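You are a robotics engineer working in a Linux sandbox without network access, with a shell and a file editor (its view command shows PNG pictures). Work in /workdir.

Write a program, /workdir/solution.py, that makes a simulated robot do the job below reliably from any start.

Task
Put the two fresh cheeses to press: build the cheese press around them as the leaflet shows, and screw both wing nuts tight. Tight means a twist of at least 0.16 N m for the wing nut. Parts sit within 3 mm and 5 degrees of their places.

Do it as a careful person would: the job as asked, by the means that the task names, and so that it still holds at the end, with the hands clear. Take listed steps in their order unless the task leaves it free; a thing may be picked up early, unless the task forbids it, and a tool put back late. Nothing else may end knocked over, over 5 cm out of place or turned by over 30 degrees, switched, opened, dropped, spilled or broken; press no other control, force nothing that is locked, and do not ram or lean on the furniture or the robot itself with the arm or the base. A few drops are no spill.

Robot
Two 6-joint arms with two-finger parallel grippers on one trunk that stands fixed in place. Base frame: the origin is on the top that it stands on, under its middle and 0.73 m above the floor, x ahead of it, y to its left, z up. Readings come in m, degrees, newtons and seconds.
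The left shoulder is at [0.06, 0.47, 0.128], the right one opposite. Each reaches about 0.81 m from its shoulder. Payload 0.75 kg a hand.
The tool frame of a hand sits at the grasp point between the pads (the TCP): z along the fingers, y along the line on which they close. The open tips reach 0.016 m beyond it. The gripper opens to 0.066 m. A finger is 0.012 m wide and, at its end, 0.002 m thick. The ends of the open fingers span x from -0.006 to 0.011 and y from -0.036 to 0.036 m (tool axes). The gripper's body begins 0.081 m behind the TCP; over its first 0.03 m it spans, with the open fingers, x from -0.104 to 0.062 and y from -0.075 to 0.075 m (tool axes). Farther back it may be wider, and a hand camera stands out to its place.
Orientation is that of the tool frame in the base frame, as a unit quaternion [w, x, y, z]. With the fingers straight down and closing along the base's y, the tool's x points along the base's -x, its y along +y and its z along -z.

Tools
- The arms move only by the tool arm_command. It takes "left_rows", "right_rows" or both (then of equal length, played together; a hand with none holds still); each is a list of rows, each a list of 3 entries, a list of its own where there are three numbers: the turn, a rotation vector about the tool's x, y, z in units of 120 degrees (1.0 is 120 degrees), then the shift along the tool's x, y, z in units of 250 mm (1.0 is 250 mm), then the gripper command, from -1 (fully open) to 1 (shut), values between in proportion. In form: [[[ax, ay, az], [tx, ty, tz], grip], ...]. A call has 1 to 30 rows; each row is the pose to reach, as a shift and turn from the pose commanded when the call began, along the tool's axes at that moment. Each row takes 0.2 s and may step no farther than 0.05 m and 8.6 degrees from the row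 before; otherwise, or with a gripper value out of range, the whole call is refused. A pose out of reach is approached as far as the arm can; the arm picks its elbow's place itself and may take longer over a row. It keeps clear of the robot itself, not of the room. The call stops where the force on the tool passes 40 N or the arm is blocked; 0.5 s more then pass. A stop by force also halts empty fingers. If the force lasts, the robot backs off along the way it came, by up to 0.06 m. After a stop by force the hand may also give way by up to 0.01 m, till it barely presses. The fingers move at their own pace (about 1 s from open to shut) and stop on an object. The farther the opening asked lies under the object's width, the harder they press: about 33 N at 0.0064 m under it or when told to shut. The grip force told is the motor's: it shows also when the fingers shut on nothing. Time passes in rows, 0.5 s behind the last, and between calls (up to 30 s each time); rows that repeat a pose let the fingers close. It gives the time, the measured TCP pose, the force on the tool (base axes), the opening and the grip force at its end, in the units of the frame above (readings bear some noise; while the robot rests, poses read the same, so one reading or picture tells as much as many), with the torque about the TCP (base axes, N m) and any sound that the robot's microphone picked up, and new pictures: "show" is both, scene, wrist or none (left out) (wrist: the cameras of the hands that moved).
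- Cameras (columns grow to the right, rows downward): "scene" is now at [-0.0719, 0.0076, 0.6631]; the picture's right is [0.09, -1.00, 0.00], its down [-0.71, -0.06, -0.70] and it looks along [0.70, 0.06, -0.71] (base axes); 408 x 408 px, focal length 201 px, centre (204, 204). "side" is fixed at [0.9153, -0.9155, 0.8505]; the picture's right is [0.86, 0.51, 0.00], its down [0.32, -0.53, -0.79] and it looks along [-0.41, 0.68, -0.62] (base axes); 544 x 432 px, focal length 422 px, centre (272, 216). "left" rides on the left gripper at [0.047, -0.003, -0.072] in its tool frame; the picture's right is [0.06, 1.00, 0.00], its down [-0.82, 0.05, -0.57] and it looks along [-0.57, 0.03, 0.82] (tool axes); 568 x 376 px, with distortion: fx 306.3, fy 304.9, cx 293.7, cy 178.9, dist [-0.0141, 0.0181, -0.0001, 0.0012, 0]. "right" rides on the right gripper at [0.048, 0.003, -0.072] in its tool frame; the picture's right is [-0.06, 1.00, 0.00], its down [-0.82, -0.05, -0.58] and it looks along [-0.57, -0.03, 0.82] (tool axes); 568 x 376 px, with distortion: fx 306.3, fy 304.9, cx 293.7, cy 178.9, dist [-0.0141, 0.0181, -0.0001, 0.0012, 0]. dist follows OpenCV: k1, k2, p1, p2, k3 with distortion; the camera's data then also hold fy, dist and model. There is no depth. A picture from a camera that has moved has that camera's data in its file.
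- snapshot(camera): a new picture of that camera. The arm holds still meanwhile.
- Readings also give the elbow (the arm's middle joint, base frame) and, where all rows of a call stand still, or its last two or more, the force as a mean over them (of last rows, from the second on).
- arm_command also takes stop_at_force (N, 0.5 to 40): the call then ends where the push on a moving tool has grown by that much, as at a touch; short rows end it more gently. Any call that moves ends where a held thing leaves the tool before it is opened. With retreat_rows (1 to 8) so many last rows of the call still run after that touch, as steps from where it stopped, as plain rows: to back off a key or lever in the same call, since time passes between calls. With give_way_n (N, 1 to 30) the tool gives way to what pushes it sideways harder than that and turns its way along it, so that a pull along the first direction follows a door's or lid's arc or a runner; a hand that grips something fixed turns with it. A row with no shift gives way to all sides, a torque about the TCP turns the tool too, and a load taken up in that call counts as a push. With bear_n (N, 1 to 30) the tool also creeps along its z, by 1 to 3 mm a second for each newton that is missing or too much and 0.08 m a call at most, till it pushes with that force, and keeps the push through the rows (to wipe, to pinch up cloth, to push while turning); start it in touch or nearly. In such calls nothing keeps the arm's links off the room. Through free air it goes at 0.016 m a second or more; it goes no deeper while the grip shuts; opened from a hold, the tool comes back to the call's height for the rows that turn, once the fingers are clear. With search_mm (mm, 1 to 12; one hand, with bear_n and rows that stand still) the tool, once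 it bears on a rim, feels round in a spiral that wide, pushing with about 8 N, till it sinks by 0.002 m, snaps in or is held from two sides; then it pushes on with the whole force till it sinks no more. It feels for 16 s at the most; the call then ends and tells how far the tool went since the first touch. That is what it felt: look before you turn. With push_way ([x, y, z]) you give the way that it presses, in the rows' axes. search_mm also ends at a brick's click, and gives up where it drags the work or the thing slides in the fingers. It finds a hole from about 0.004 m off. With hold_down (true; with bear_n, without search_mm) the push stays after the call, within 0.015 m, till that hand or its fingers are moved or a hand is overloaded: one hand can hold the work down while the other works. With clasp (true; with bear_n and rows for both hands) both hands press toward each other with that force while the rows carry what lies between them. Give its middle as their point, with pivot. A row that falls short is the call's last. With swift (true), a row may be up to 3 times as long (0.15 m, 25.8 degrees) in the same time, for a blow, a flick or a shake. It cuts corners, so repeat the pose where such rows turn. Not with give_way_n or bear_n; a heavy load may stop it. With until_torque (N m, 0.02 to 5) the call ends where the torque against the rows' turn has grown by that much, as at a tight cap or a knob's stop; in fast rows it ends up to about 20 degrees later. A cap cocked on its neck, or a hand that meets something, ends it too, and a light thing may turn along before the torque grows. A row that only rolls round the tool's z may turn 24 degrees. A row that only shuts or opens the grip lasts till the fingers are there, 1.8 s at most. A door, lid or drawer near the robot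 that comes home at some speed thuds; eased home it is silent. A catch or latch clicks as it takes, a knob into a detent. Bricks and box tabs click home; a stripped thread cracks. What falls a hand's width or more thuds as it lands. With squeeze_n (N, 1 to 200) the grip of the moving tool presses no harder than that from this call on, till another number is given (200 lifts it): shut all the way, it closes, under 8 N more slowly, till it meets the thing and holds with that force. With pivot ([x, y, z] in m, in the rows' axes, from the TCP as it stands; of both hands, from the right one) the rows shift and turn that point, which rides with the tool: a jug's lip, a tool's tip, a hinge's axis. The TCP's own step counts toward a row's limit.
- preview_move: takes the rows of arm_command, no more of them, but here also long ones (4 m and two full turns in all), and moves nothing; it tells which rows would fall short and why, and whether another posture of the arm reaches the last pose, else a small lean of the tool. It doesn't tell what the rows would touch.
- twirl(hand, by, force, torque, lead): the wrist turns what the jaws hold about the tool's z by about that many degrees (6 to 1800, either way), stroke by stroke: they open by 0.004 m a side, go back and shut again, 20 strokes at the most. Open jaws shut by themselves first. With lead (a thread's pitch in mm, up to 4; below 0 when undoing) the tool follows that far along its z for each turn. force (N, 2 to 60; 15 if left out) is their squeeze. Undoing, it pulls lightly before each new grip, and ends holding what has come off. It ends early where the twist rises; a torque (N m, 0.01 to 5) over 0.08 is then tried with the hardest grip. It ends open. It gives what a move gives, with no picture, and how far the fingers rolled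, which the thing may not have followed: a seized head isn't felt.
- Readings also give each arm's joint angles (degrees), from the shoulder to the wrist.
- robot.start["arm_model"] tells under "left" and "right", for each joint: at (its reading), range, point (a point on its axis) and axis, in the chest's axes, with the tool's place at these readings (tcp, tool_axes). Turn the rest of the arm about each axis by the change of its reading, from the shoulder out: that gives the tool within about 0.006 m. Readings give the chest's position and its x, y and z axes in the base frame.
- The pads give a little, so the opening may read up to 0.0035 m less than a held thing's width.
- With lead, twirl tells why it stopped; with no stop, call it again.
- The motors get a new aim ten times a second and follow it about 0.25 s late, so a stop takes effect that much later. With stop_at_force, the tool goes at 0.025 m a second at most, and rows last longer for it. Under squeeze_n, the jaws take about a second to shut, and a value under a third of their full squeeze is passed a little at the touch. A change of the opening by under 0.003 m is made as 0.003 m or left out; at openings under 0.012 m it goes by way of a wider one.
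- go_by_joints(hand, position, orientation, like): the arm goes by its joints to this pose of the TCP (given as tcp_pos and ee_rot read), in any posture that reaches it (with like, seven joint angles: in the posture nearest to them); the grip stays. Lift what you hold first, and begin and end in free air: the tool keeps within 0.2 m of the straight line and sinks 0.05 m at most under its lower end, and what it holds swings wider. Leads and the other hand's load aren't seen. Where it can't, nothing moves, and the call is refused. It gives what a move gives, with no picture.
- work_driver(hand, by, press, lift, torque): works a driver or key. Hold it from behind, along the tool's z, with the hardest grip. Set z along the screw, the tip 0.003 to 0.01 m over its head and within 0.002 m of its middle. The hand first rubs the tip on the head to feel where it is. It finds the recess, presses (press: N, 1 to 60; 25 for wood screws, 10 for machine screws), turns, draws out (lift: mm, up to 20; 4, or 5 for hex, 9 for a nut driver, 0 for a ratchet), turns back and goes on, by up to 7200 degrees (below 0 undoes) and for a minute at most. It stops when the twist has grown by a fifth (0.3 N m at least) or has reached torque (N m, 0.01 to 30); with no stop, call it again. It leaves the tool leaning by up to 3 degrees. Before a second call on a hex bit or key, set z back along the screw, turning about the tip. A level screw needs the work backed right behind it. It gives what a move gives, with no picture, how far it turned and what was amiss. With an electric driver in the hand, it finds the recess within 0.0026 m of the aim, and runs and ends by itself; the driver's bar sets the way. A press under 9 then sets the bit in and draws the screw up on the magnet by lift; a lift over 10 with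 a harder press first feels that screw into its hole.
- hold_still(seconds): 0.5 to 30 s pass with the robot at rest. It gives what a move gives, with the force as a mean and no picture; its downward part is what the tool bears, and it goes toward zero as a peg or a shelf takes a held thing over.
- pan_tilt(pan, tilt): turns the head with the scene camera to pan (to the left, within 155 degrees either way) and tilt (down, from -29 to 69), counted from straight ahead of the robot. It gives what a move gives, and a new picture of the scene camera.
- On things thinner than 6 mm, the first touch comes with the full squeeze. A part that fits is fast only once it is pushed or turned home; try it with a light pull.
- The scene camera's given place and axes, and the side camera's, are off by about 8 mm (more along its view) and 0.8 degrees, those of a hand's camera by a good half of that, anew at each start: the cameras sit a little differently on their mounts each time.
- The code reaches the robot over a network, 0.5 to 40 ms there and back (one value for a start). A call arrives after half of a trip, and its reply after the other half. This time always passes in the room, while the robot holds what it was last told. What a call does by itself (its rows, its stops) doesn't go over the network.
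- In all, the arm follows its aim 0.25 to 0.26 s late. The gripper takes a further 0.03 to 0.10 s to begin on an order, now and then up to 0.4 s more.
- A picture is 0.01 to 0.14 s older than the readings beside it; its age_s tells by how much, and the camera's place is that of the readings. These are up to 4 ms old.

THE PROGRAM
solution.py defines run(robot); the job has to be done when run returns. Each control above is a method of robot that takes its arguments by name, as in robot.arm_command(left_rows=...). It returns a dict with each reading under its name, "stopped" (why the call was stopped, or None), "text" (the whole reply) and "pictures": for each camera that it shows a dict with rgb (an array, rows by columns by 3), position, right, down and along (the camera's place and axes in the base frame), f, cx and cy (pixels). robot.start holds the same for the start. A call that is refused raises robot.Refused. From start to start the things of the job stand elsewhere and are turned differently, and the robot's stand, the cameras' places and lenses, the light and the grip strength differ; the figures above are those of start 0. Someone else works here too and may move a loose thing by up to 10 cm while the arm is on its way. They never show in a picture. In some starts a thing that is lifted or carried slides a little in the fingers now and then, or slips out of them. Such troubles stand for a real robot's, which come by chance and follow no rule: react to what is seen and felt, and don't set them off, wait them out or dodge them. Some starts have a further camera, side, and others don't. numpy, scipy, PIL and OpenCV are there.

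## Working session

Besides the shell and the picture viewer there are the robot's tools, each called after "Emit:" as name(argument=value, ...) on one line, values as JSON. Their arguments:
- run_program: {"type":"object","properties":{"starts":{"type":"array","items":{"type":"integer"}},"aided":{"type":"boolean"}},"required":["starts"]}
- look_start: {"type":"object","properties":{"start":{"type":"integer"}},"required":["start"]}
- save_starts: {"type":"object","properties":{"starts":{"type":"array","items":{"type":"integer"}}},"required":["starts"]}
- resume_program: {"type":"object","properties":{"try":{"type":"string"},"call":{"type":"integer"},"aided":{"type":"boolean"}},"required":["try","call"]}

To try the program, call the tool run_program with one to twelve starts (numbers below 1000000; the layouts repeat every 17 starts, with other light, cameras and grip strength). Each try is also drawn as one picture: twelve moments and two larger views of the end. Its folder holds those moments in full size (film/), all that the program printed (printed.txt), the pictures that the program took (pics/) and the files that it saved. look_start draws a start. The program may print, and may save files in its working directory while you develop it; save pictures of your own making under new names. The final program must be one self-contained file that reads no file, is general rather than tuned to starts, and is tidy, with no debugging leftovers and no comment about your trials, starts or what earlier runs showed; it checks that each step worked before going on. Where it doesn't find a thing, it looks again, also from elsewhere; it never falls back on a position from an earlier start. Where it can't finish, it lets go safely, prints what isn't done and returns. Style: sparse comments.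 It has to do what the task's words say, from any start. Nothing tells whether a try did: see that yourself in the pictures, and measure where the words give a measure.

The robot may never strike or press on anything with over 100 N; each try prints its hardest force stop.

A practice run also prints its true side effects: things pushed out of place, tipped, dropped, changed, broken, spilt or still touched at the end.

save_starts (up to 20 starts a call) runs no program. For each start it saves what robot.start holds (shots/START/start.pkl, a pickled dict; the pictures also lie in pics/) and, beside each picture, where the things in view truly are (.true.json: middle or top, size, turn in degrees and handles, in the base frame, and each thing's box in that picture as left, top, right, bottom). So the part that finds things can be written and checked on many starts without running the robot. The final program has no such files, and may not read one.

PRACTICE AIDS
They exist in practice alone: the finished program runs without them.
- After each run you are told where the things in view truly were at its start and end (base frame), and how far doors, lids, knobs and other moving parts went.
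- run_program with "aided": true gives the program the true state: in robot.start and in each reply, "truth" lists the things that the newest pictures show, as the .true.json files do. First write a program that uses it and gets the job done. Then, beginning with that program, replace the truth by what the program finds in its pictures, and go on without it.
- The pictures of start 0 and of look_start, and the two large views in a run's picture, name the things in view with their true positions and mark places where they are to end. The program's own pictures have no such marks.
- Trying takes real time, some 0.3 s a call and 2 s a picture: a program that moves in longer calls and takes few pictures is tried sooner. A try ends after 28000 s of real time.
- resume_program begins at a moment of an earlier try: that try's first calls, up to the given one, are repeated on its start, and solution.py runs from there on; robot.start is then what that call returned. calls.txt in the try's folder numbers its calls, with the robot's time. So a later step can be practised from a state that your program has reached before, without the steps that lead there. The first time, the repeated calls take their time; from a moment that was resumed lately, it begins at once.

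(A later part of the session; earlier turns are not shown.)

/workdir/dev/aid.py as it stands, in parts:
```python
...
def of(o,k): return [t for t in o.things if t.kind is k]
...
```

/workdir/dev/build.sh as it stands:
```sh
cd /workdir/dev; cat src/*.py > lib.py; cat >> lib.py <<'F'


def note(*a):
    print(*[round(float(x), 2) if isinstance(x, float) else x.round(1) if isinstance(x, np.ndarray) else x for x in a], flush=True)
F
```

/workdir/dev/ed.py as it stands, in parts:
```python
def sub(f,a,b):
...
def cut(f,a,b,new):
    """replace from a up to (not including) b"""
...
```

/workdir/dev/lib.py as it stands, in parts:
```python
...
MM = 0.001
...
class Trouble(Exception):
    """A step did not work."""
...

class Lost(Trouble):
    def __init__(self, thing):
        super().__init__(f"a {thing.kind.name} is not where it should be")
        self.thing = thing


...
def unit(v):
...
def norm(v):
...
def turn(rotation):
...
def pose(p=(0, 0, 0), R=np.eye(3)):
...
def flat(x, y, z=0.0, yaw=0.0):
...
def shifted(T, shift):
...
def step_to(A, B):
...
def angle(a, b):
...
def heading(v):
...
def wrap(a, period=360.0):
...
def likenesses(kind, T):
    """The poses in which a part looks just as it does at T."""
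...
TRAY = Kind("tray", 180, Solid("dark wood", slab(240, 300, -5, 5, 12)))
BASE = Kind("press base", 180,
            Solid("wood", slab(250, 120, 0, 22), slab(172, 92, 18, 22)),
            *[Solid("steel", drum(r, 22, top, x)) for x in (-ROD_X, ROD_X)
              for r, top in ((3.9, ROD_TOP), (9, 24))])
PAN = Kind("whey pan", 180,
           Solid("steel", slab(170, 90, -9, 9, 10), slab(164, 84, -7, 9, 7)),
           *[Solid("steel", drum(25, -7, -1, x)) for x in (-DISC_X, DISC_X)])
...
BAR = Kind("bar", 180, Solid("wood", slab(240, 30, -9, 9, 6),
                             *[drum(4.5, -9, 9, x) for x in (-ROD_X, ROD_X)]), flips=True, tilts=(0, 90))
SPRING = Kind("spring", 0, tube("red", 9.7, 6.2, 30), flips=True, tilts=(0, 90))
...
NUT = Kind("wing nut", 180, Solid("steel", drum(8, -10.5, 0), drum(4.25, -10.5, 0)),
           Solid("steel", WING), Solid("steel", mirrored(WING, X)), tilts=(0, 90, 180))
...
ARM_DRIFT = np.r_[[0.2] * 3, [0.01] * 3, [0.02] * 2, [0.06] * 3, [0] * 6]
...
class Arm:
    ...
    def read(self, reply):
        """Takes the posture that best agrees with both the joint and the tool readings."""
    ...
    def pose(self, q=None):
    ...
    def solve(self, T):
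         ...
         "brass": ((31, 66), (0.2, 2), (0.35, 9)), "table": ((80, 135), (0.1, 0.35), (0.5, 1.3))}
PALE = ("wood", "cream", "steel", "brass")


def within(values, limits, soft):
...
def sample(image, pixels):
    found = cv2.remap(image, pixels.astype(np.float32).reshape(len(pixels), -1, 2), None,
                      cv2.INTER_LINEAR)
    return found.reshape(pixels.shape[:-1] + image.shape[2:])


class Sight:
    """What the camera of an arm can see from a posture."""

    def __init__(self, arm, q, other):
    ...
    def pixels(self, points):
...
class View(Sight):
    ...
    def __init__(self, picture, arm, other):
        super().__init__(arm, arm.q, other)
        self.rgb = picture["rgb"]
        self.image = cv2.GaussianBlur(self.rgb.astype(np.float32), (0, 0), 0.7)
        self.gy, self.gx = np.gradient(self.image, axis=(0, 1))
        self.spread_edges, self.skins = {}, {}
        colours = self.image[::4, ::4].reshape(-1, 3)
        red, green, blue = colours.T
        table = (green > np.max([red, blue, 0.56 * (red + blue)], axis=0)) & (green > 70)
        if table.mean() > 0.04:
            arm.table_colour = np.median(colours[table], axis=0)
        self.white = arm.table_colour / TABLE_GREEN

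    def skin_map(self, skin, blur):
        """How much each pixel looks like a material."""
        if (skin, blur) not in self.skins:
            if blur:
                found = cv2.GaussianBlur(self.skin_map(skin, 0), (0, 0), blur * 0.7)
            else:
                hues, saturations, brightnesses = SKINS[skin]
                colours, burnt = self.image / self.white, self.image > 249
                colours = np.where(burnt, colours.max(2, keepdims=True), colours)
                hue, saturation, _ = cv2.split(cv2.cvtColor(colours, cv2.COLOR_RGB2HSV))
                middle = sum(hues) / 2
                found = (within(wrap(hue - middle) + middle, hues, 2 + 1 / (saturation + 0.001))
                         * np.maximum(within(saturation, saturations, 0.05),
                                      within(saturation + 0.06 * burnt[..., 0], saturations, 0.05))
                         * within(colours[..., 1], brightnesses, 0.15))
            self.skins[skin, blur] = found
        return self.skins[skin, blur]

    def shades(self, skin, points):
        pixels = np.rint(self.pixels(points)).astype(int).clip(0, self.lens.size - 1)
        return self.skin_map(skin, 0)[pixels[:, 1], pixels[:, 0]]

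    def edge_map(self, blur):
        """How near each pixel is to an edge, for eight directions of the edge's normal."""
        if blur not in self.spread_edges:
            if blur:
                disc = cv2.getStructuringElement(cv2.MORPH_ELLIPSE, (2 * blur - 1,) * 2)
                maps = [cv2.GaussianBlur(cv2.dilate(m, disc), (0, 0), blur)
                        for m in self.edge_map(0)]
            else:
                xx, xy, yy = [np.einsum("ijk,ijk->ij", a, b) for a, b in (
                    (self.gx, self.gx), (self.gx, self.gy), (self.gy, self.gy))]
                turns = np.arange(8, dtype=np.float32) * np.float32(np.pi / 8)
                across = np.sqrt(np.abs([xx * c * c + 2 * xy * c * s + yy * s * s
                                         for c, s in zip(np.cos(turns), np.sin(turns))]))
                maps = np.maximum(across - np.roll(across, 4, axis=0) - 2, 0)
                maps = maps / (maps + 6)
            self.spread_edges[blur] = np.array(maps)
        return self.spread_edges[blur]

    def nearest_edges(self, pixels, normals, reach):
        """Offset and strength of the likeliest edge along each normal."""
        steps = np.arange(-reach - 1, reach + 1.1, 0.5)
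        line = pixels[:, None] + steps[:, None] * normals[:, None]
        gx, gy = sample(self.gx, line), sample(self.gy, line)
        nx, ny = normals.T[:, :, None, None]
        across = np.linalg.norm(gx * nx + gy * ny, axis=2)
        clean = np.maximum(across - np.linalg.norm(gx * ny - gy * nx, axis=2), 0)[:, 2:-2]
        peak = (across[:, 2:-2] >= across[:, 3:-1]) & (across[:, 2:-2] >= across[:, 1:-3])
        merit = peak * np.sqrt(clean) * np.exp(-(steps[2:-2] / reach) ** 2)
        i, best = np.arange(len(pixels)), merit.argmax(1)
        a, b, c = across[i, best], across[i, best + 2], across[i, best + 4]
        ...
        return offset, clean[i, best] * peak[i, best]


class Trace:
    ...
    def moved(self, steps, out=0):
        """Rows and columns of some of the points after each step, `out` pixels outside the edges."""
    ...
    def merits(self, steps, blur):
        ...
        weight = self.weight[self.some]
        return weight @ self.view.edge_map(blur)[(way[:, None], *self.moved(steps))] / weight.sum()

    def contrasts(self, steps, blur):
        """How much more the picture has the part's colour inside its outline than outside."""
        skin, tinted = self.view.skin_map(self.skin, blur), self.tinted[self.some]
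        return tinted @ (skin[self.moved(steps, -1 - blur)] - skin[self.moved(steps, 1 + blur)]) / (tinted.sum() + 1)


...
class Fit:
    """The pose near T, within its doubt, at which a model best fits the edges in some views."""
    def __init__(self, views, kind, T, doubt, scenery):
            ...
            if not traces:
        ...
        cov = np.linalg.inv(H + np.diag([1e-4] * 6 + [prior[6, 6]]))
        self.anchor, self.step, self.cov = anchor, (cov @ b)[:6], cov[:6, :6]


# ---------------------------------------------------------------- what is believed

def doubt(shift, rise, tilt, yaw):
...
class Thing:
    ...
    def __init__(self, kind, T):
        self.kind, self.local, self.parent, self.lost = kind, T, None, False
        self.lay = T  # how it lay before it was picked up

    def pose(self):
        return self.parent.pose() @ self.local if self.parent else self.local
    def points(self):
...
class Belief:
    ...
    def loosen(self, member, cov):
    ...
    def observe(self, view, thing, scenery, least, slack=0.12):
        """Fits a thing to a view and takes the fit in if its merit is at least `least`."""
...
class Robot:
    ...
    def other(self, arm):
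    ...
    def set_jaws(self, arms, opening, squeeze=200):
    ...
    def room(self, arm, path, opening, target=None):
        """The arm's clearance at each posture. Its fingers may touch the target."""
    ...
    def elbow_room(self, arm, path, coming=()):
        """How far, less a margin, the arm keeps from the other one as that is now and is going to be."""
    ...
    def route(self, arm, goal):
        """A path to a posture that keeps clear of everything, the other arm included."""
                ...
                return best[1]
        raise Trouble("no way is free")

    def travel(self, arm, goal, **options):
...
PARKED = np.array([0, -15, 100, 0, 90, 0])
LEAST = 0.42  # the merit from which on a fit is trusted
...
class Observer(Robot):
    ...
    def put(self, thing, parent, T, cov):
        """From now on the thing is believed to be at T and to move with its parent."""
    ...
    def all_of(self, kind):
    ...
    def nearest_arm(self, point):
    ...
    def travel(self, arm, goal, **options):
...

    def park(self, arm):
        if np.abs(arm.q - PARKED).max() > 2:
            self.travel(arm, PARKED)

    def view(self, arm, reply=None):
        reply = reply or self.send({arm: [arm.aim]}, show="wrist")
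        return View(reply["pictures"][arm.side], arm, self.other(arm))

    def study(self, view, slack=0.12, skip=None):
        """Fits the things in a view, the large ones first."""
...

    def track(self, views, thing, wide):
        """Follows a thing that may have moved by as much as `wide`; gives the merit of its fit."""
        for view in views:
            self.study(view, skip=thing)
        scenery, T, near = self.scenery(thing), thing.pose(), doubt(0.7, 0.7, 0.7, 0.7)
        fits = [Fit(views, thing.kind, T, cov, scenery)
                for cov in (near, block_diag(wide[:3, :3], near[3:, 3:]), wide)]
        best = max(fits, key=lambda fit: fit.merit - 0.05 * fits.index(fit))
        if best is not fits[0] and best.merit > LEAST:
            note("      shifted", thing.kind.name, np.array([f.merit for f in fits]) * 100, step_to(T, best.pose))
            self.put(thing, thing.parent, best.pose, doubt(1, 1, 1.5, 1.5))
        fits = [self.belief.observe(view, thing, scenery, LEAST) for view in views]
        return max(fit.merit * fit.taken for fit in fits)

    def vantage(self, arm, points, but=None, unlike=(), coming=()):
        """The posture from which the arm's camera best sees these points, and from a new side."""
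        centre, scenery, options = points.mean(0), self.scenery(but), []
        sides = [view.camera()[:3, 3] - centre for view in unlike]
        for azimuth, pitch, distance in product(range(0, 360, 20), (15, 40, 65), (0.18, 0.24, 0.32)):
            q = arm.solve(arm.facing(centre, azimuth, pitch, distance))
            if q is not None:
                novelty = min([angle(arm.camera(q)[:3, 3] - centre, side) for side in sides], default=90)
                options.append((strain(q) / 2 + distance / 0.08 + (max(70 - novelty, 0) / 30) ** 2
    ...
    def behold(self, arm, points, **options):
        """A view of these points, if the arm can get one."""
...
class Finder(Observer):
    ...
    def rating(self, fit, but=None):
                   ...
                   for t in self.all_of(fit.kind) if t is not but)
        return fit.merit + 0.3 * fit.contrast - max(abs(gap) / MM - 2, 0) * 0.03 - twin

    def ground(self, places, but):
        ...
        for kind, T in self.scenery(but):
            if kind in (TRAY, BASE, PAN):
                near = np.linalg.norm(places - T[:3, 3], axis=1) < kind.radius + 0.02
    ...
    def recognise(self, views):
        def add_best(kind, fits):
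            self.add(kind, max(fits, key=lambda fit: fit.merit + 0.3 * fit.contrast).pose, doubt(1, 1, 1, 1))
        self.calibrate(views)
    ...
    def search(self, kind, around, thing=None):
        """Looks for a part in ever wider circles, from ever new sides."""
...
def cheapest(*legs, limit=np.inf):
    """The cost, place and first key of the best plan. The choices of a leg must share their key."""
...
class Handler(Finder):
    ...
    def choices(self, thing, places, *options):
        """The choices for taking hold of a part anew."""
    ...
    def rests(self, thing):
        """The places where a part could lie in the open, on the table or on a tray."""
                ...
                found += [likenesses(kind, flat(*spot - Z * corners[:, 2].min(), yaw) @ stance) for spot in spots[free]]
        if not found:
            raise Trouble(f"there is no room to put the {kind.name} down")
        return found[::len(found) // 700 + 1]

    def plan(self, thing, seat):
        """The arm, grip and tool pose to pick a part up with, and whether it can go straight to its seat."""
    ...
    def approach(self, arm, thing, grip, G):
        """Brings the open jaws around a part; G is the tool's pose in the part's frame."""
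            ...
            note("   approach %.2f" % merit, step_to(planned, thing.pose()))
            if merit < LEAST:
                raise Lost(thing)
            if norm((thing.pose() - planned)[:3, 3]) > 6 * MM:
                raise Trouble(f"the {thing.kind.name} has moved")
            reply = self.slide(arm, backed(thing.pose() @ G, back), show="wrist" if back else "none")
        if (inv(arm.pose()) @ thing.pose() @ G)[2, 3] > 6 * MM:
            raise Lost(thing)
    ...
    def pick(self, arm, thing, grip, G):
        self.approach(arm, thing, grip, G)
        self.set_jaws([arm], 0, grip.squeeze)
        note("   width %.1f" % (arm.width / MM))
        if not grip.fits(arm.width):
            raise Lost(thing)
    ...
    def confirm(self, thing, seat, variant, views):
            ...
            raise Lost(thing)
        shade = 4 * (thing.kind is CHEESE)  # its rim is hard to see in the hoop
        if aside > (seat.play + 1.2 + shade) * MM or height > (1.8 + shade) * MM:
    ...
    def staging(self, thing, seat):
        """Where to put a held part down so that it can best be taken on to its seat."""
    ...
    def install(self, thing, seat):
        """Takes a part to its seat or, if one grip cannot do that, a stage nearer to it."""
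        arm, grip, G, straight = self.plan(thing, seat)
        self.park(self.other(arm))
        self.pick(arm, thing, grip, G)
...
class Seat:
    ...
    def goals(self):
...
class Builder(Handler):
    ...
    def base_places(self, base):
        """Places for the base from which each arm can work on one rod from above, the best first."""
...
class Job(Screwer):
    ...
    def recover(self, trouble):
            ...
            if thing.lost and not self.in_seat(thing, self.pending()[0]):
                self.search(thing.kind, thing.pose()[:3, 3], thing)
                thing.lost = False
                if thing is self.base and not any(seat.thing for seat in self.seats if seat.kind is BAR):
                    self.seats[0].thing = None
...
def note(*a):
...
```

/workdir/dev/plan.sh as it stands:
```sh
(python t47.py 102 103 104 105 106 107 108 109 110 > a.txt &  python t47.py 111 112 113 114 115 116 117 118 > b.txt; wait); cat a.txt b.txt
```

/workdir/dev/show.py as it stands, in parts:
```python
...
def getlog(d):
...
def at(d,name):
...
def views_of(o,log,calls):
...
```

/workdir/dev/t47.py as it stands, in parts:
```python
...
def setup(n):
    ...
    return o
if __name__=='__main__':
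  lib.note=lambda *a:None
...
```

View /workdir/dev/m.png

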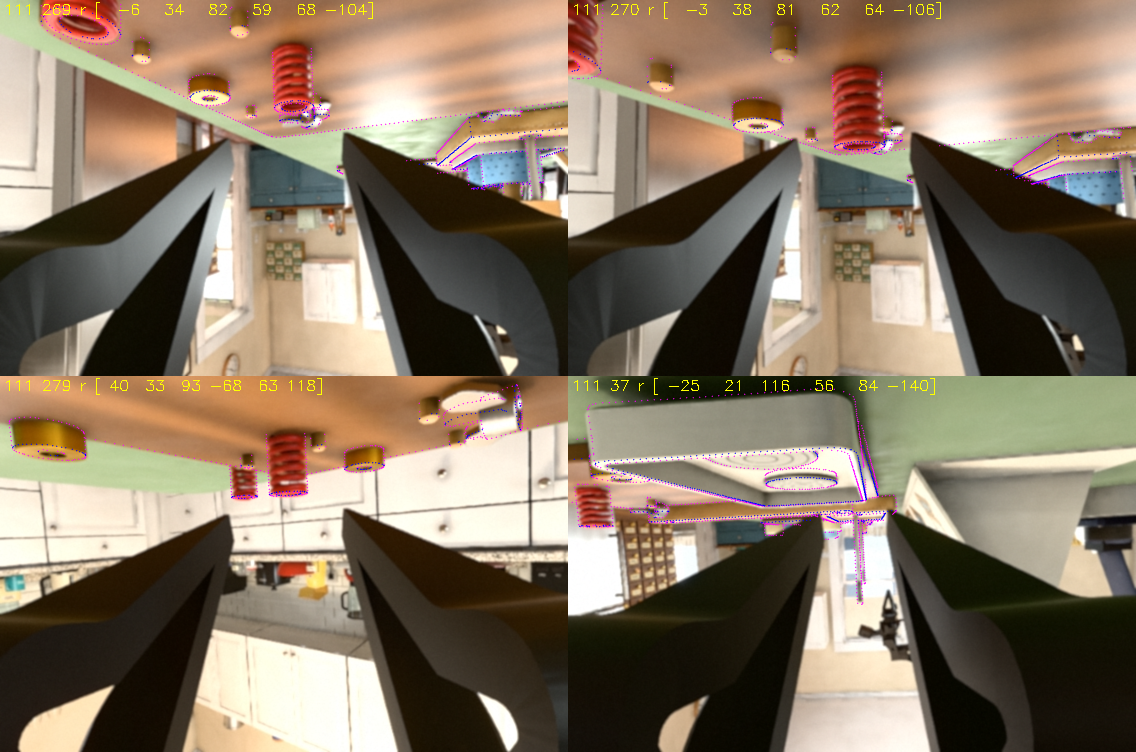

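```bash
cd /workdir/dev; export OMP_NUM_THREADS=1 OPENBLAS_NUM_THREADS=1; ls ../runs/039_start102 | grep trouble; cat > t61.py <<'E'
from show import *
d='/workdir/runs/039_start102'; log=getlog(d)
o=at(d,'trouble_60*')
for a in o.arms: print(a.side,a.q.round(),(a.pose()[:3,3]/MM).round(),o.room(a,[a.q],a.width)/MM,o.elbow_room(a,[a.q])/MM)
for a in o.arms:
    try: o.route(a,PARKED); print('ok')
    except Trouble as t: print(a.side,t)
o=at(d,'trouble_579*'); a=o.right; nut=o.seats[14].thing
for i in range(574,580):
    a.read(log[i]['r']); print(i,log[i]['kind'],len(log[i]['kw'].get('right_rows',[])),a.q.round(1),step_to(a.pose(),nut.pose()@WRENCH_TOOL).round(1),log[i]['r']['right_force'],log[i]['r']['stopped'])
print(a.aim.round(1),a.lag.round(2).T, a.solve(nut.pose()@WRENCH_TOOL))
E
python t61.py; grep -n -B8 -A3 "no way" ../runs/039_start102/printed.txt | cut -c1-150
```

```text
trouble_543.pkl
trouble_579.pkl
trouble_60.pkl
left [-34.  10.  81.  -3.  87.  64.] [400. 229. 210.] [27.] [15.18]
right [ 62.  39.  57.   4.  66. -10.] [327.  68. 109.] [26.39] [15.18]
ok
right no way is free
574 arm_command 0 [ 79.8   7.6  99.3 -58.5  61.3 140.3] [  67.3   31.5  -36.5   72.3   29.9 -146.2] [-0.3, 0.3, -0.3] None
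575 arm_command 3 [ 79.7   7.6  99.2 -58.4  61.1 140. ] [  67.3   30.7  -36.4   72.2   30.  -146.4] [-0.3, -0.1, -0.1] None
576 arm_command 17 [ 66.2  24.8  58.9 -23.1  85.8  -4.2] [ 13.1  13.7 -48.1 -21.6  20.9  89.3] [-1.4, -3.4, -1.0] None
577 arm_command 16 [  56.7   37.2   29.4    1.3  103.8 -104.7] [ -0.2   0.6 -71.3  -8.6   5.8  -0.1] [-1.2, -2.8, -2.3] None
578 arm_command 8 [  56.7   42.    28.3    1.2  106.5 -104.7] [ -0.9  -0.1 -30.5  -3.1   2.3  -0.1] [-2.1, -0.9, -1.3] None
579 arm_command 7 [  56.7   43.8   29.9    1.1  106.6 -104.5] [-0.9  1.  -6.1 -0.2  0.6  0.1] [-0.2, -1.6, -0.2] None
[  56.7   42.4   30.3    1.2  105.9 -104.5] [[-0.01  0.19 -0.26  0.23  0.32  0.03]
 [ 0.28  0.77  0.52  0.32  0.27  0.33]] [  56.68   43.98   30.68    1.49  106.13 -104.5 ]
52-      look 0.71 2 [ 0.2  0.4 -3.6 -0.1  0.1  0.1]
53-   aside 0.5 above -1.0
54-      base [73.  22.4 81.  24.1 65.5 90. ]
55-   confirm 0.68 0.68 aside 1.5 height 0.1 [ 0.2  1.4 -0.4 -0.3  0.3  0.1] [ 0.2  1.5 -0.5 -0.4  0.3  0.1]
56-   took 81s cpu 6s
57-== 2 hoop call 60
58-   direct 2.88 left
59-ev/lib.py", line 995, in route call 60
60:   RECOVER no way is free
61-== 2 hoop call 68
62-   direct 2.88 left
63-   approach 0.89 [ 0.2 -0.  -0.   0.   0.1  0. ]
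```

```bash
cd /workdir/dev; export OMP_NUM_THREADS=1 OPENBLAS_NUM_THREADS=1; cat ed.py; cat > t62.py <<'E'
from show import *
for d in('/workdir/runs/039_start111','/workdir/runs/039_start102'):
    log=getlog(d); last={}
    for i,l in log.items():
        for t in l['r'].get('truth') or []:
            if t['name']=='wing nut' and t['centre'][2]<.03:
                k=(round(t['centre'][0]*25),round(t['centre'][1]*25)); v=(tuple(np.round(np.array(t['centre'])*1000)),tuple(np.round(np.array(t['size'])*1000)),round(t['yaw']))
                if last.get(k)!=v: print(i,round(l['r']['time']),v); last[k]=v
    print()
E
python t62.py | head -70
```

```text
def sub(f,a,b):
    f='/workdir/dev/src/'+[n for n in __import__('os').listdir('/workdir/dev/src') if n.startswith(f)][0]
    s=open(f).read(); assert s.count(a)==1,(f,a,s.count(a)); open(f,'w').write(s.replace(a,b))
def cut(f,a,b,new):
    """replace from a up to (not including) b"""
    f='/workdir/dev/src/'+[n for n in __import__('os').listdir('/workdir/dev/src') if n.startswith(f)][0]
    s=open(f).read(); assert s.count(a)==1,(f,a,s.count(a)); i=s.index(a); j=s.index(b,i+len(a)) if b else len(s); open(f,'w').write(s[:i]+new+s[j:])
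0 0 ((np.float64(613.0), np.float64(-221.0), np.float64(18.0)), (np.float64(41.0), np.float64(16.0), np.float64(21.0)), 8)
0 0 ((np.float64(459.0), np.float64(-123.0), np.float64(8.0)), (np.float64(41.0), np.float64(16.0), np.float64(21.0)), -120)
48 175 ((np.float64(611.0), np.float64(-222.0), np.float64(18.0)), (np.float64(41.0), np.float64(16.0), np.float64(21.0)), 8)

0 0 ((np.float64(634.0), np.float64(-264.0), np.float64(18.0)), (np.float64(41.0), np.float64(16.0), np.float64(21.0)), -90)
0 0 ((np.float64(506.0), np.float64(-205.0), np.float64(18.0)), (np.float64(41.0), np.float64(16.0), np.float64(21.0)), -13)
31 132 ((np.float64(634.0), np.float64(-266.0), np.float64(18.0)), (np.float64(41.0), np.float64(16.0), np.float64(21.0)), -90)
31 132 ((np.float64(504.0), np.float64(-204.0), np.float64(18.0)), (np.float64(41.0), np.float64(16.0), np.float64(21.0)), -13)
321 830 ((np.float64(635.0), np.float64(-266.0), np.float64(18.0)), (np.float64(41.0), np.float64(16.0), np.float64(21.0)), -90)
321 830 ((np.float64(504.0), np.float64(-205.0), np.float64(18.0)), (np.float64(41.0), np.float64(16.0), np.float64(21.0)), -13)
322 832 ((np.float64(504.0), np.float64(-204.0), np.float64(18.0)), (np.float64(41.0), np.float64(16.0), np.float64(21.0)), -13)
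393 987 ((np.float64(506.0), np.float64(-204.0), np.float64(18.0)), (np.float64(41.0), np.float64(16.0), np.float64(21.0)), -11)
394 989 ((np.float64(503.0), np.float64(-205.0), np.float64(28.0)), (np.float64(41.0), np.float64(16.0), np.float64(21.0)), -11)
555 1273 ((np.float64(636.0), np.float64(-264.0), np.float64(18.0)), (np.float64(41.0), np.float64(16.0), np.float64(21.0)), -85)
```

```bash
cd /workdir/dev; export OMP_NUM_THREADS=1 OPENBLAS_NUM_THREADS=1; cp -r src src_old2; cat > e2.py <<'E'
from ed import *
sub('e_',"""        self.anchor, self.step, self.cov = anchor, (cov @ b)[:6], cov[:6, :6]
""","""        self.anchor, self.step, self.cov = anchor, (cov @ b)[:6], cov[:6, :6]

    def score(self):
        return self.merit + 0.3 * self.contrast
""")
sub('f_',"""        self.lay = T  # how it lay before it was picked up
""","""        self.lay = T  # how it lay before it was picked up
        self.faint = False  # it was missed once although it had not moved
""")
cut('h_look',"    def park(self, arm):","    def view(","""    def park(self, arm):
        if np.abs(arm.q - PARKED).max() > 2:
            try:
                self.travel(arm, PARKED)
            except NoWay:
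                self.travel(self.other(arm), PARKED)
                self.travel(arm, PARKED)

""")
sub('a_','''class Lost(Trouble):''','''class NoWay(Trouble):
    """No path to a posture is free."""


class Lost(Trouble):''')
sub('g_','raise Trouble("no way is free")','raise NoWay("no way is free")')
cut('h_look',"    def track(self","    def vantage(",'''    def track(self, views, thing, wide):
        """Follows a thing that may have moved by as much as `wide`; gives the merit of its fit."""
        for view in views:
            self.study(view, skip=thing)
        scenery, T, near = self.scenery(thing), thing.pose(), doubt(0.7, 0.7, 0.7, 0.7)
        fits = [Fit(views, thing.kind, T, cov, scenery)
                for cov in (near, block_diag(wide[:3, :3], near[3:, 3:]), wide)]
        best = max(fits, key=lambda fit: fit.score() - 0.05 * fits.index(fit))
        if best is not fits[0] and best.merit > LEAST:
            note("      shifted", thing.kind.name, np.array([f.score() for f in fits]) * 100, step_to(T, best.pose))
            self.put(thing, thing.parent, best.pose, doubt(1, 1, 1.5, 1.5))
        merit = 0
        for view in views:
            fit = self.belief.observe(view, thing, scenery, LEAST)
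            if fit.merit > LEAST and not fit.taken:
                note("      rejected", thing.kind.name, fit.merit, step_to(thing.pose(), fit.pose))
                self.belief.loosen(thing, doubt(1.5, 1.5, 1.5, 1.5))
                fit = self.belief.observe(view, thing, scenery, LEAST)
            merit = max(merit, fit.merit)
        return merit

''')
sub('h_seek',"return fit.merit + 0.3 * fit.contrast - max","return fit.score() - max")
sub('h_seek',"max(fits, key=lambda fit: fit.merit + 0.3 * fit.contrast).pose","max(fits, key=Fit.score).pose")
sub('h_seek',"if kind in (TRAY, BASE, PAN):","if kind in (TRAY, BASE, PAN, BAR):")
sub('i_handle',"""        if not found:
""","""        for bar in self.all_of(BAR):
            if bar.parent and kind.radius < 0.025:
                T = flat(*bar.pose()[:2, 3], bar.pose()[2, 3] + BAR.half[2] + kind.half[2], heading(bar.pose()[:3, 0]))
                found += [likenesses(kind, T @ flat(x, 0, 0, yaw))
                          for x in (-0.04, 0, 0.04) for yaw in range(0, kind.spin or 1, 30)]
        if not found:
""")
sub('i_handle',"        return found[::len(found) // 700 + 1]","        return found")
sub('i_handle',"""        for bar in self.all_of(BAR):""","""        found = found[::len(found) // 700 + 1]
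        for bar in self.all_of(BAR):""")
sub('i_handle',"""    def plan(self, thing, seat):""",'''    def inspect(self, thing):
        """Takes a close look at a part before a grip is chosen."""
        arm = self.nearest_arm(thing.pose()[:3, 3])
        self.park(self.other(arm))
        views, before = self.behold(arm, thing.points(), but=thing), thing.pose()
        merit = self.track(views, thing, doubt(5, 1, 12 if thing.kind is NUT else 2, 8))
        note("   inspect %.2f" % merit, len(views), step_to(before, thing.pose()))
        if views and merit < LEAST and not thing.faint:
            raise Lost(thing)

    def plan(self, thing, seat):''')
sub('i_handle',"""            if merit < LEAST:
                raise Lost(thing)
            if norm(""","""            if merit < LEAST and not thing.faint:
                raise Lost(thing)
            if norm(""")
sub('i_handle',"[2, 3] > 6 * MM:","[2, 3] > 8 * MM:")
sub('i_handle',"""        self.approach(arm, thing, grip, G)
        self.set_jaws([arm], 0, grip.squeeze)
""","""        self.approach(arm, thing, grip, G)
        thing.faint = False
        self.set_jaws([arm], 0, grip.squeeze)
""")
sub('i_handle',"shade = 4 * (","shade = 7 * (")
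sub('i_handle',"""        arm, grip, G, straight = self.plan(thing, seat)
""","""        self.inspect(thing)
        arm, grip, G, straight = self.plan(thing, seat)
""")
sub('l_',"""                self.search(thing.kind, thing.pose()[:3, 3], thing)
                thing.lost = False
""","""                before = thing.pose()[:3, 3]
                self.search(thing.kind, before, thing)
                thing.lost, thing.faint = False, norm(thing.pose()[:3, 3] - before) < 4 * MM
""")
E
python e2.py; bash build.sh; cat > t63.py <<'E'
from show import *
d='/workdir/runs/039_start111'; log=getlog(d)
for name,kind,calls in(('state_9_266*',SPRING,range(267,271)),('state_9_277*',SPRING,range(278,280)),('state_9_284*',SPRING,range(285,287)),('state_1_34*',PAN,range(35,38))):
    o=at(d,name); t=min(of(o,kind),key=lambda t:t.pose()[0,3]); T=t.pose()
    for v in views_of(o,log,calls):
        for a,q in zip(o.arms,v.qs): a.q=q
        o.belief.loosen(v.arm,np.diag(ARM_DRIFT**2))
        print(v.call,o.track([v],t,doubt(5,1,2,6)),step_to(T,t.pose()))
E
python t63.py; bash plan.sh
```

```text
269 0.41676386410318755 [ 0.    0.02  0.02  0.   -0.    0.  ]
      shifted spring [52.4 62.5 62.7] [ 4.1 10.  -2.4 -1.5 -0.1 -0. ]
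270 0.5013694913634692 [ 4.18 10.4  -2.53 -2.85 -0.13 -0.01]
      shifted spring [62.9 75.  80.9] [ 8.8 -6.5 -0.5  3.6  5.2  0.3]
279 0.6419397229076894 [ 8.92 -6.6  -0.51  3.75  5.62  0.28]
      rejected whey pan 0.57 [-0.3 -0.3  1.9  0.5  0.3  0.1]
37 0.5729303756459888 [-0.28 -0.73  2.02  0.52  0.46  0.15]
102 [380.  80.] 80 lift 30/16|pan 2.2r|oop 2.9l|oop 4.1l|ese 0.7l|ese 0.3l|wer 0.8l|wer 0.1l|bar 4.3r 3.1r|ing 1.8r 0.5l|ing 1.3r|lar 3.3r 0.8l|lar 1.1r|nut 3.1r|nut 2.8r 9s
103 [370.  50.] 90 lift 30/15|pan 1.3r|oop 7.0l|oop 3.4l|ese 5.5l|ese 2.5l|wer 5.7l|wer 1.4l|bar 5.3r 2.2r|ing 3.7r|ing 0.6r|lar 4.5r|lar 0.8r|nut 2.6r|nut 3.0r 8s
104 [360. -20.] 90 lift 30/15|pan 1.1r|oop 4.4l|oop 1.4l|ese 1.2l|ese 0.6l|wer 0.9l|wer 0.4l|bar 1.0r|ing 4.2r|ing 2.6r|lar 4.2r|lar 0.6r|nut 2.4r|nut 0.2r 1s
105 [390.  20.] 90 lift 50/17|pan 1.2r|oop 1.7l|oop 0.7l|ese 1.8l|ese 0.9l|wer 1.1l|wer 0.3l|bar 2.0r|ing 2.8r|ing 0.6r|lar 3.1r|lar 1.0r|nut 2.5r|nut 1.1r 1s
106 [390. -20.] 90 lift 30/11|pan 0.8r|oop 2.8l|oop 4.2l|ese 1.3l|ese 1.4l|wer 1.1l|wer 1.0l|bar 1.0r|ing 1.9r|ing 2.3r|lar 2.4r|lar 0.9r|nut 3.2r|nut 8.1r4 5.2r2 4s
107 [380. -30.] 85 lift 30/16|pan 0.8r|oop 1.7l|oop 2.4l|ese 1.5l|ese 1.4l|wer 1.2l|wer 1.1l|bar 0.8r|ing 1.7r|ing 0.9r|lar 2.3r|lar 0.5r|nut 3.1r|nut 4.5r 2.3r 5s
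108 [390.  40.] 90 lift 30/13|pan 1.3r|oop 1.7l|oop 0.6l|ese 0.8l|ese 0.5l|wer 0.6l|wer 0.3l|bar 2.3r|ing 5.3r1|ing 1.0r|lar 2.9r 1.1l|lar 1.6r|nut 6.6r1 2.7r|nut 1.0r 8s
109 [400.  20.] 90 lift 30/10|pan 1.2r|oop 1.8l|oop 3.3l|ese 1.4l|ese 1.2l|wer 1.1l|wer 0.6l|bar 2.2r|ing 2.8r|ing 1.0r|lar 3.5r|lar 1.3r|nut 3.1r|nut 10.0r4 7.0r2 10s
110 [400.  20.] 90 lift 30/12|pan 4.3r3|oop 1.8l|oop 4.3l|ese 1.1l|ese 0.5l|wer 1.6l|wer 0.4l|bar 2.9r 2.1r|ing 2.2r 0.6l|ing 1.0r|lar 3.2r 1.0l|lar 0.7r|nut 2.8r|nut 9.3r2 0.4r 14s
111 [420.  40.] 90 lift 30/11|pan 11.3r3 3.2l1|oop 0.9l|oop 0.6l|ese 1.0l|ese 2.0l|wer 0.7l|wer 0.3l|bar 7.8r6|ing 3.2r 1.1l|ing 1.0r|lar 4.7r 1.4l|lar 0.8r|nut 11.3r3 6.0r2|nut 6.7r 15s
112 [380. -60.] 90 lift 30/25|pan 25.6r3 4.0l 1.4l1|oop 2.4l|oop 2.2l|ese 1.7l|ese 1.4l|wer 1.7l|wer 1.3l|bar 2.9r4|ing 5.5r1|ing 1.2r|lar 3.3r|lar 1.0r|nut 2.9r|nut 1.5r 6s
113 [370. -40.] 90 lift 30/19|pan 1.2r|oop 1.6l|oop 1.6l|ese 1.6l|ese 1.4l|wer 1.3l|wer 0.9l|bar 0.8r|ing 1.7r|ing 2.1r|lar 2.1r|lar 1.5r|nut 1.6r|nut 4.2r 2.4r 5s
114 [350.  -0.] 85 lift 30/15|pan 0.6r1|oop 0.5l|oop 1.0l|ese 1.0l|ese 0.4l|wer 0.7l|wer 0.3l|bar 0.8r|ing 2.1r|ing 0.4r|lar 2.9r|lar 0.6r|nut 4.0r 2.6r|nut 4.4r 5s
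115 [400. -30.] 95 lift 50/15|pan 0.8r|oop 2.5l|oop 2.2l|ese 2.1l|ese 1.5l|wer 2.1l|wer 1.0l|bar 1.1r|ing 1.8r|ing 0.3r|lar 2.4r|lar 1.1r|nut 13.1r4 9.8r2|nut 2.3r 9s
116 [380.  60.] 85 lift 30/17|pan 1.4r|oop 1.8l|oop 1.8l|ese 1.7l|ese 0.4l|wer 1.8l|wer 0.3l|bar 3.5r|ing 3.2r 1.1l|ing 0.8r|lar 2.8r|lar 0.8r|nut 6.9r2|nut 11.0r3 7.7r2 13s
117 [380. -40.] 90 lift 30/14|pan 0.7r|oop 4.7l 1.8l|oop 2.1l 0.8l|ese 2.1l|ese 1.4l|wer 2.0l|wer 1.1l|bar 0.8r|ing 1.6r|ing 0.6r|lar 2.1r|lar 1.0r|nut 2.3r|nut 3.1r 8s
118 [420.  20.] 90 lift 30/15|pan 1.2r|oop 1.9l|oop 1.2l|ese 1.5l|ese 1.1l|wer 1.1l|wer 1.0l|bar 3.1r|ing 3.6r|ing 2.5r|lar 4.5r|lar 1.3r|nut 7.8r3 5.3r2|nut 15.6r2 5.0r2 7s
```

```bash
cd /workdir/dev; export OMP_NUM_THREADS=1 OPENBLAS_NUM_THREADS=1; cp lib.py lib_new.py; (cat src_old2/*.py; printf '\n\ndef note(*a):\n    pass\n') > lib.py; python t47.py 106 115 | cut -d'|' -f14-; cp lib_new.py lib.py; cat > t64.py <<'E'
from t47 import *
n=int(sys.argv[1]); o=setup(n); b=of(o,BASE)[0]; P=o.base_places(b); b.local=P[0]; o.seats[0].thing=b
for s in o.seats[1:]:
    t=min([t for t in of(o,s.kind) if t.parent is None],key=lambda t:norm(t.pose()[:3,3]-s.pose()[:3,3]))
    if s is o.seats[-1]:
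        print(t.pose().round(2)); o.plan(t,s); print(len(o.rests(t)))
    o.put(t,s.parent.thing,s.pose(),doubt(1,1,1,1)); s.thing=t
E
python t64.py 106
```

```text
nut 3.2r|nut 8.1r4 5.2r2 4s
nut 13.1r4 9.8r2|nut 2.3r 9s
[[ 0.51 -0.14  0.85  0.59]
 [ 0.82 -0.23 -0.53 -0.48]
 [ 0.27  0.96  0.    0.01]
 [ 0.    0.    0.    1.  ]]
   direct inf False
   staged 8.14 right 2 [ 384.  -384.    17.6]
645
```

```bash
cd /workdir/dev; export OMP_NUM_THREADS=1 OPENBLAS_NUM_THREADS=1; cat > t64.py <<'E'
from t47 import *
n=int(sys.argv[1]); o=setup(n); b=of(o,BASE)[0]; P=o.base_places(b); b.local=P[0]; o.seats[0].thing=b
for s in o.seats[1:]:
    t=min([t for t in of(o,s.kind) if t.parent is None],key=lambda t:norm(t.pose()[:3,3]-s.pose()[:3,3]))
    if s is o.seats[int(sys.argv[2])]:
        t.lay=t.pose(); R=o.rests(t); up=[r for r in R if r[0][2,2]>.99]; print(len(R),len(up))
        here=o.choices(t,[likenesses(t.kind,t.lay)]); there=o.choices(t,[s.goals()],s.rise,True); rests=o.choices(t,up)
        print('unchecked',(here.least+rests.least).min(),(rests.least+there.least).min())
        for legs in ([(here,rests)],[(rests,there)],[(here,rests),(rests,there)]):
            c,p,k=cheapest(*legs); print(c,p,k,k is not None and (GRIPS[NUT].index(here.keys[k][1]),here.costs[0,k].min(),rests.costs[p,k].min(),rests.pose(p,k)[:3,3]))
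    o.put(t,s.parent.thing,s.pose(),doubt(1,1,1,1)); s.thing=t
E
python t64.py 106 -1; ls -la --time-style=full-iso src_old2 | head -20; git -C /workdir log 2>/dev/null | head -3
```

```text
645 299
unchecked inf 1.3029201
inf None None False
0.1999119520187378 1 569 (0, np.float32(inf), np.float32(0.13353357), array([ 0.24, -0.38,  0.01]))
inf None None False
total 132
drwxr-xr-x 2 agent agent  4096 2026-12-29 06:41:09.055798689 +0000 .
drwxr-xr-x 7 agent agent  4096 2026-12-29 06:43:14.505410677 +0000 ..
-rw-r--r-- 1 agent agent  2810 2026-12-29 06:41:09.055576789 +0000 a_geom.py
-rw-r--r-- 1 agent agent  5135 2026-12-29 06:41:09.054274828 +0000 b_shapes.py
-rw-r--r-- 1 agent agent  4671 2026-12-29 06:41:09.054629728 +0000 c_kinds.py
-rw-r--r-- 1 agent agent  9572 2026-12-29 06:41:09.054894738 +0000 d_arm.py
-rw-r--r-- 1 agent agent 12414 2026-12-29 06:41:09.054757138 +0000 e_view.py
-rw-r--r-- 1 agent agent  3265 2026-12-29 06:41:09.054804658 +0000 f_belief.py
-rw-r--r-- 1 agent agent  8197 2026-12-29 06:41:09.055004338 +0000 g_motion.py
-rw-r--r-- 1 agent agent  5615 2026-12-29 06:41:09.055133168 +0000 h_look.py
-rw-r--r-- 1 agent agent  9536 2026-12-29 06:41:09.055241678 +0000 h_seek.py
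-rw-r--r-- 1 agent agent  6356 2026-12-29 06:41:09.055698429 +0000 i_grip.py
-rw-r--r-- 1 agent agent 12773 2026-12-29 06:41:09.055471689 +0000 i_handle.py
-rw-r--r-- 1 agent agent  7361 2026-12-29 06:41:09.055349139 +0000 j_press.py
-rw-r--r-- 1 agent agent  3952 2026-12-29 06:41:09.055798689 +0000 k_screw.py
-rw-r--r-- 1 agent agent  4087 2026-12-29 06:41:09.055835709 +0000 l_job.py
```

```bash
cd /workdir/dev; export OMP_NUM_THREADS=1 OPENBLAS_NUM_THREADS=1; cat > t65.py <<'E'
from t47 import *
def rolled(T,way):
    """the lying nut after rolling onto a wing"""
    axis=unit(T[:3,2]*[1,1,0]); side=np.cross(Z,axis); R=np.c_[side,np.cross(axis,side),axis]
    now=np.degrees(np.arcsin(np.sign(T[:3,0]@side)*T[2,0]))
    S=pose(T[:3,3],turn(axis*way*17.5)@R); return shifted(S,-side*8*MM*np.radians(way*17.5-now)*-1*-1)
def chain(o,t,s):
    txt=''
    for k in range(4):
        log=[]; lib.note=lambda *a:log.append(a)
        try:
            arm,grip,G,straight=o.plan(t,s); gi=GRIPS[t.kind].index(grip)
            txt+=f' {log[-1][1]:.1f}{arm.side[0]}{gi}'
            T0=t.pose()
            if straight: break
            t.parent=arm; t.local=inv(G); arm.grip=grip; q=arm.q; arm.q=arm.solve(T0@G); T1=o.staging(t,s); arm.q=q; t.parent=None; t.local=T1; txt+='u' if T1[2,2]>.9 else ''
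        except Trouble as e: txt+=f' FAIL {e}'; t.parent=None; break
    return txt
if __name__=='__main__':
  for n in map(int,sys.argv[1:]):
    lib.note=lambda *a:None
    o=setup(n); b=of(o,BASE)[0]; P=o.base_places(b); b.local=P[0]; o.seats[0].thing=b; out=[str(n)]; t0=time.time()
    for s in o.seats[1:]:
        t=min([t for t in of(o,s.kind) if t.parent is None],key=lambda t:norm(t.pose()[:3,3]-s.pose()[:3,3]))
        if s.kind is NUT:
            T=t.pose(); out.append(f'{(T[:2,3]/MM).round()} t{angle(T[:3,2],Z):.0f}')
            for way in ((-1,1) if abs(T[2,2])<.5 else (0,)):
                t.local=rolled(T,way) if way else T; out.append(chain(o,t,s))
        o.put(t,s.parent.thing,s.pose(),doubt(1,1,1,1)); s.thing=t
    print('|'.join(out),'%.0fs'%(time.time()-t0),flush=True)
E
(python t65.py 102 103 104 105 106 107 108 109 110 > a2.txt &  python t65.py 111 112 113 114 115 116 117 118 > b2.txt; wait); cat a2.txt b2.txt
```

```text
102|[ 508. -207.] t90| 6.9r2u 0.2l0| 6.4r2|[ 636. -265.] t99| 9.4r2| 5.2r2 5s
103|[ 530. -210.] t85| 10.5r2| 5.7r2|[ 542. -278.] t90| 7.7r2u 0.4r0| 5.4r2 6s
104|[ 380. -333.] t91| 10.8r2| 5.1r2|[ 568. -325.] t0| 0.2r0 2s
105|[ 516. -218.] t90| 9.7r2| 5.3r2|[ 649. -236.] t0| 1.1r0 2s
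106|[ 567. -334.] t0| 3.2r0|[ 594. -480.] t90| 13.1r4 6.3r2u 0.2r0| 8.1r4 5.2r2 13s
107|[ 498. -203.] t90| 8.6r2u 1.5l0| 6.4r2|[ 640. -367.] t90| 13.5r3 6.3r2u 0.4r0| 9.8r3 5.2r2 20s
108|[ 475. -114.] t90| 14.4r2 6.9r2u 0.5l0| 8.8r4 5.4r2|[ 647. -241.] t0| 1.0r0 11s
109|[ 597. -238.] t0| 3.1r0|[ 475. -376.] t82| 12.6r4 9.5r2| 8.0r4 5.2r2 13s
110|[ 492. -215.] t90| 7.3r2u 0.7l0| 5.6r2|[ 539. -386.] t95| 8.1r2u 0.4r0| 5.3r2 7s
111|[ 462. -123.] t87| 16.6r3 8.0r2u 0.7l0| 11.7r3 6.2r2|[ 617. -221.] t90| 9.8r2| 8.0r2 16s
112|[ 585. -339.] t0| 2.9r0|[ 637. -337.] t0| 1.5r0 0s
113|[ 597. -339.] t0| 1.6r0|[ 630. -398.] t91| 12.9r3 6.2r2u 0.4r0| 9.0r3 5.4r2 15s
114|[ 436. -130.] t90| 12.5r4 6.2r2u 0.5l0| 8.0r4 5.2r2|[ 607. -240.] t88| 6.2r2u 0.5r0| 7.8r2 18s
115|[ 426. -228.] t95| 9.1r2u 0.7l0| 8.3r2|[ 665. -404.] t94| 11.0r2| 5.5r2 7s
116|[ 594. -219.] t86| 7.4r2u 0.4l0| 6.8r2|[ 591. -380.] t90| 12.8r3 9.5r2| 5.7r2 14s
117|[ 583. -348.] t0| 2.3r0|[ 559. -482.] t90| 6.9r2u 0.2r0| 7.6r4 5.2r2 7s
118|[ 538. -217.] t88| 12.7r3 10.0r2| 7.9r3 5.4r2|[ 672. -251.] t91| 13.6r3 9.6r2| 16.1r2 5.2r2 23s
```

```bash
cd /workdir/dev; export OMP_NUM_THREADS=1 OPENBLAS_NUM_THREADS=1; cat t42.py; cat > t66.py <<'E'
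from show import *
import resource
d='/workdir/runs/039_start102'; log=getlog(d); o=at(d,'state_0_2.pkl')
print(resource.getrusage(0).ru_maxrss/1e3)
V=views_of(o,log,range(3,21)); print(len(V),resource.getrusage(0).ru_maxrss/1e3)
import lib; lib.note=lambda *a:None
t=time.process_time(); o.recognise(V); print(resource.getrusage(0).ru_maxrss/1e3,time.process_time()-t)
print([(len(v.spread_edges),len(v.skins)) for v in V])
for t in o.things: print(t.kind.name,(t.pose()[:3,3]/MM).round(1),round(angle(t.pose()[:3,2],Z)))
E
python t66.py
```

```text
from off import *
import sys,lib,io,contextlib
from multiprocessing import Pool
def score(o,TT,n=None):
    up=[]; out=[]
    for t in TT:
        if t['name'] in KN:
            k=KN[t['name']]; c=o.all_of(k); p=tpose(t)[:3,3]
            th=min(c,key=lambda x:norm(x.pose()[:3,3]-p)) if c else None
            up.append((t,th,(th.pose()[:3,3]-p)/MM if th else np.full(3,999)))
    P=np.array([tpose(t)[:3,3] for t,th,e in up]); E=np.array([e for t,th,e in up]); ok=np.linalg.norm(E-np.median(E,0),axis=1)<12
    A=np.c_[np.ones(len(P)),P[:,:2]-P[:,:2].mean(0)]; res=E-A@np.linalg.lstsq(A[ok],E[ok],rcond=None)[0]
    for (t,th,e),r in zip(up,res):
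        if th is None: out.append(f'MISSING {t["name"]}'); continue
        tilt=angle(th.pose()[:3,2],Z); dt=min(abs(tilt-t['tilt']),abs(180-tilt-t['tilt']) if th.kind.flips else 99)
        if norm(r)>2.2 or dt>5: out.append(f'{th.kind.name} {r.round(1)} tilt {tilt:.0f}/{t["tilt"]:.0f}')
    return f'off {np.median(E,0).round(1)} rms {res[ok].std(0).round(1)} '+'; '.join(out)
def one(n):
    o,views,TT=load(n,Builder); t0=time.time(); f=io.StringIO()
    with contextlib.redirect_stdout(f): o.recognise(views)
    open(f'rec{n}.txt','w').write(f.getvalue()); D=pickle.load(open(f'cal/{n}.pkl','rb'))
    L=step_to(pose(*D['leaflet']),o.all_of(LEAFLET)[0].pose()); pg=o.all_of(PEGS)[0].pose()
    pickle.dump(dict(errors=[a.errors for a in o.arms],things=[(t.kind.name,t.pose()) for t in o.things if t.kind not in(LEAFLET,PEGS)],leaflet=D['leaflet']),open(f'cal/n{n}.pkl','wb'))
    return f'{n} {time.time()-t0:.0f}s '+score(o,TT)+f' | leaflet {L[[0,1,5]].round()} pegs {"ok" if pg[1,3]<0 and pg[1,0]>0 else "WRONG"}'
if __name__=='__main__':
    with Pool(2) as p:
        for r in p.imap(one,[int(a) for a in sys.argv[1:]] or range(102,119)): print(r,flush=True)
255.852
14 366.02
1256.4 61.991716261
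[(4, 20), (4, 22), (4, 21), (4, 20), (4, 22), (4, 23), (4, 19), (4, 19), (4, 20), (4, 17), (4, 21), (4, 21), (4, 21), (4, 19)]
tray [519.6 341.    3.8] 0
tray [ 522.8 -243.7    4.6] 0
press base [475.4  75.2   0.8] 0
leaflet [181.5  86.9   0.7] 0
whey pan [ 465.3 -287.4   18.1] 0
bar [ 440.3 -102.3   16.1] 9
hoop [693.5 401.2  29.8] 11
hoop [676.3 228.1  30.6] 12
cheese [497.9 441.6  25.1] 0
cheese [557.5 245.2  25.7] 0
follower [455.9 290.8  27.9] 0
follower [388.  392.2  28.1] 0
spring [ 599.4 -350.    24.4] 0
spring [ 647.2 -381.    15.2] 1
collar [ 506.6 -369.5   11.8] 42
collar [ 589.3 -285.8   15.2] 0
wing nut [ 635.7 -265.7   19.5] 92
wing nut [ 508.  -206.9   19.3] 90
pegs [ 522.5 -243.6    4.8] 0
```

```bash
cd /workdir/dev; export OMP_NUM_THREADS=1 OPENBLAS_NUM_THREADS=1; cat > e2.py <<'E'
from ed import *
sub('e_',"""    return found.reshape(pixels.shape[:-1] + image.shape[2:])
""","""    return found.reshape(pixels.shape[:-1] + image.shape[2:])


def packed(shares):
    return np.rint(255 * shares).astype(np.uint8)
""")
cut('e_',"""        self.rgb = picture["rgb"]
""","        red, green, blue = colours.T","""        self.rgb, self.spread_edges, self.skins = picture["rgb"], {}, {}
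        image = self.image()
        self.gy, self.gx = np.rint(np.gradient(SUBLEVELS * image, axis=(0, 1))).astype(np.int16)
        colours = image[::4, ::4].reshape(-1, 3)
""")
sub('e_',"""    def skin_map(self, skin, blur):
        \"\"\"How much each pixel looks like a material.\"\"\"""","""    def image(self):
        return cv2.GaussianBlur(self.rgb.astype(np.float32), (0, 0), 0.7)

    def skin_map(self, skin, blur):
        \"\"\"How much each pixel looks like a material, up to 255.\"\"\"""")
sub('e_',"""                colours, burnt = self.image / self.white, self.image > 249
""","""                image = self.image()
                colours, burnt = image / self.white, image > 249
""")
sub('e_',"""                found = (within(wrap(hue - middle) + middle, hues, 2 + 1 / (saturation + 0.001))
                         * np.maximum(within(saturation, saturations, 0.05),
                                      within(saturation + 0.06 * burnt[..., 0], saturations, 0.05))
                         * within(colours[..., 1], brightnesses, 0.15))""","""                found = packed(within(wrap(hue - middle) + middle, hues, 2 + 1 / (saturation + 0.001))
                               * np.maximum(within(saturation, saturations, 0.05),
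                                            within(saturation + 0.06 * burnt[..., 0], saturations, 0.05))
                               * within(colours[..., 1], brightnesses, 0.15))""")
sub('e_',"return self.skin_map(skin, 0)[pixels[:, 1], pixels[:, 0]]","return self.skin_map(skin, 0)[pixels[:, 1], pixels[:, 0]] / 255")
sub('e_',"for eight directions of the edge's normal.","up to 255, for eight directions of the edge's normal.")
sub('e_',"""                xx, xy, yy = [np.einsum("ijk,ijk->ij", a, b) for a, b in (
                    (self.gx, self.gx), (self.gx, self.gy), (self.gy, self.gy))]
""","""                gx, gy = self.gx / SUBLEVELS, self.gy / SUBLEVELS
                xx, xy, yy = [np.einsum("ijk,ijk->ij", a, b) for a, b in ((gx, gx), (gx, gy), (gy, gy))]
""")
sub('e_',"maps = maps / (maps + 6)","maps = packed(maps / (maps + 6))")
sub('e_',"gx, gy = sample(self.gx, line), sample(self.gy, line)","gx, gy = sample(self.gx, line) / SUBLEVELS, sample(self.gy, line) / SUBLEVELS")
sub('e_',"*self.moved(steps))] / weight.sum()","*self.moved(steps))] / (255 * weight.sum())")
sub('e_',"""        skin, tinted = self.view.skin_map(self.skin, blur), self.tinted[self.some]
        return tinted @ (skin[self.moved(steps, -1 - blur)] - skin[self.moved(steps, 1 + blur)]) / (tinted.sum() + 1)""",
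"""        skin, weight = self.view.skin_map(self.skin, blur), self.tinted[self.some] / 255
        inside, outside = [weight @ skin[self.moved(steps, side * (1 + blur))] for side in (-1, 1)]
        return (inside - outside) / (255 * weight.sum() + 1)""")
sub('e_','PALE = ("wood", "cream", "steel", "brass")\n','PALE = ("wood", "cream", "steel", "brass")\nSUBLEVELS = np.float32(64)  # gradients are stored as whole numbers of this many to a grey level\n')
E
python e2.py; bash build.sh; python t66.py
```

```text
255.804
14 308.472
495.948 62.320516633
[(4, 20), (4, 22), (4, 21), (4, 20), (4, 22), (4, 23), (4, 19), (4, 20), (4, 20), (4, 17), (4, 21), (4, 21), (4, 21), (4, 19)]
tray [519.4 340.8   3.8] 0
tray [ 522.5 -243.7    4.5] 0
press base [475.1  75.2   0.9] 0
leaflet [181.2  86.9   0.8] 0
whey pan [ 465.4 -287.4   18.3] 1
bar [ 440.  -102.3   16.1] 9
hoop [693.3 401.1  29.9] 11
hoop [676.1 228.   30.6] 12
cheese [497.8 441.5  25.2] 0
cheese [557.4 245.1  25.7] 0
follower [455.7 290.8  28.6] 1
follower [387.8 392.1  28.2] 0
spring [ 599.2 -350.    24.4] 0
spring [ 646.9 -381.    15.1] 1
collar [ 506.3 -369.4   11.8] 43
collar [ 589.  -285.8   15.1] 0
wing nut [ 635.3 -265.7   19.3] 87
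wing nut [ 507.7 -206.9   19.2] 90
pegs [ 522.2 -243.7    4.6] 0
```

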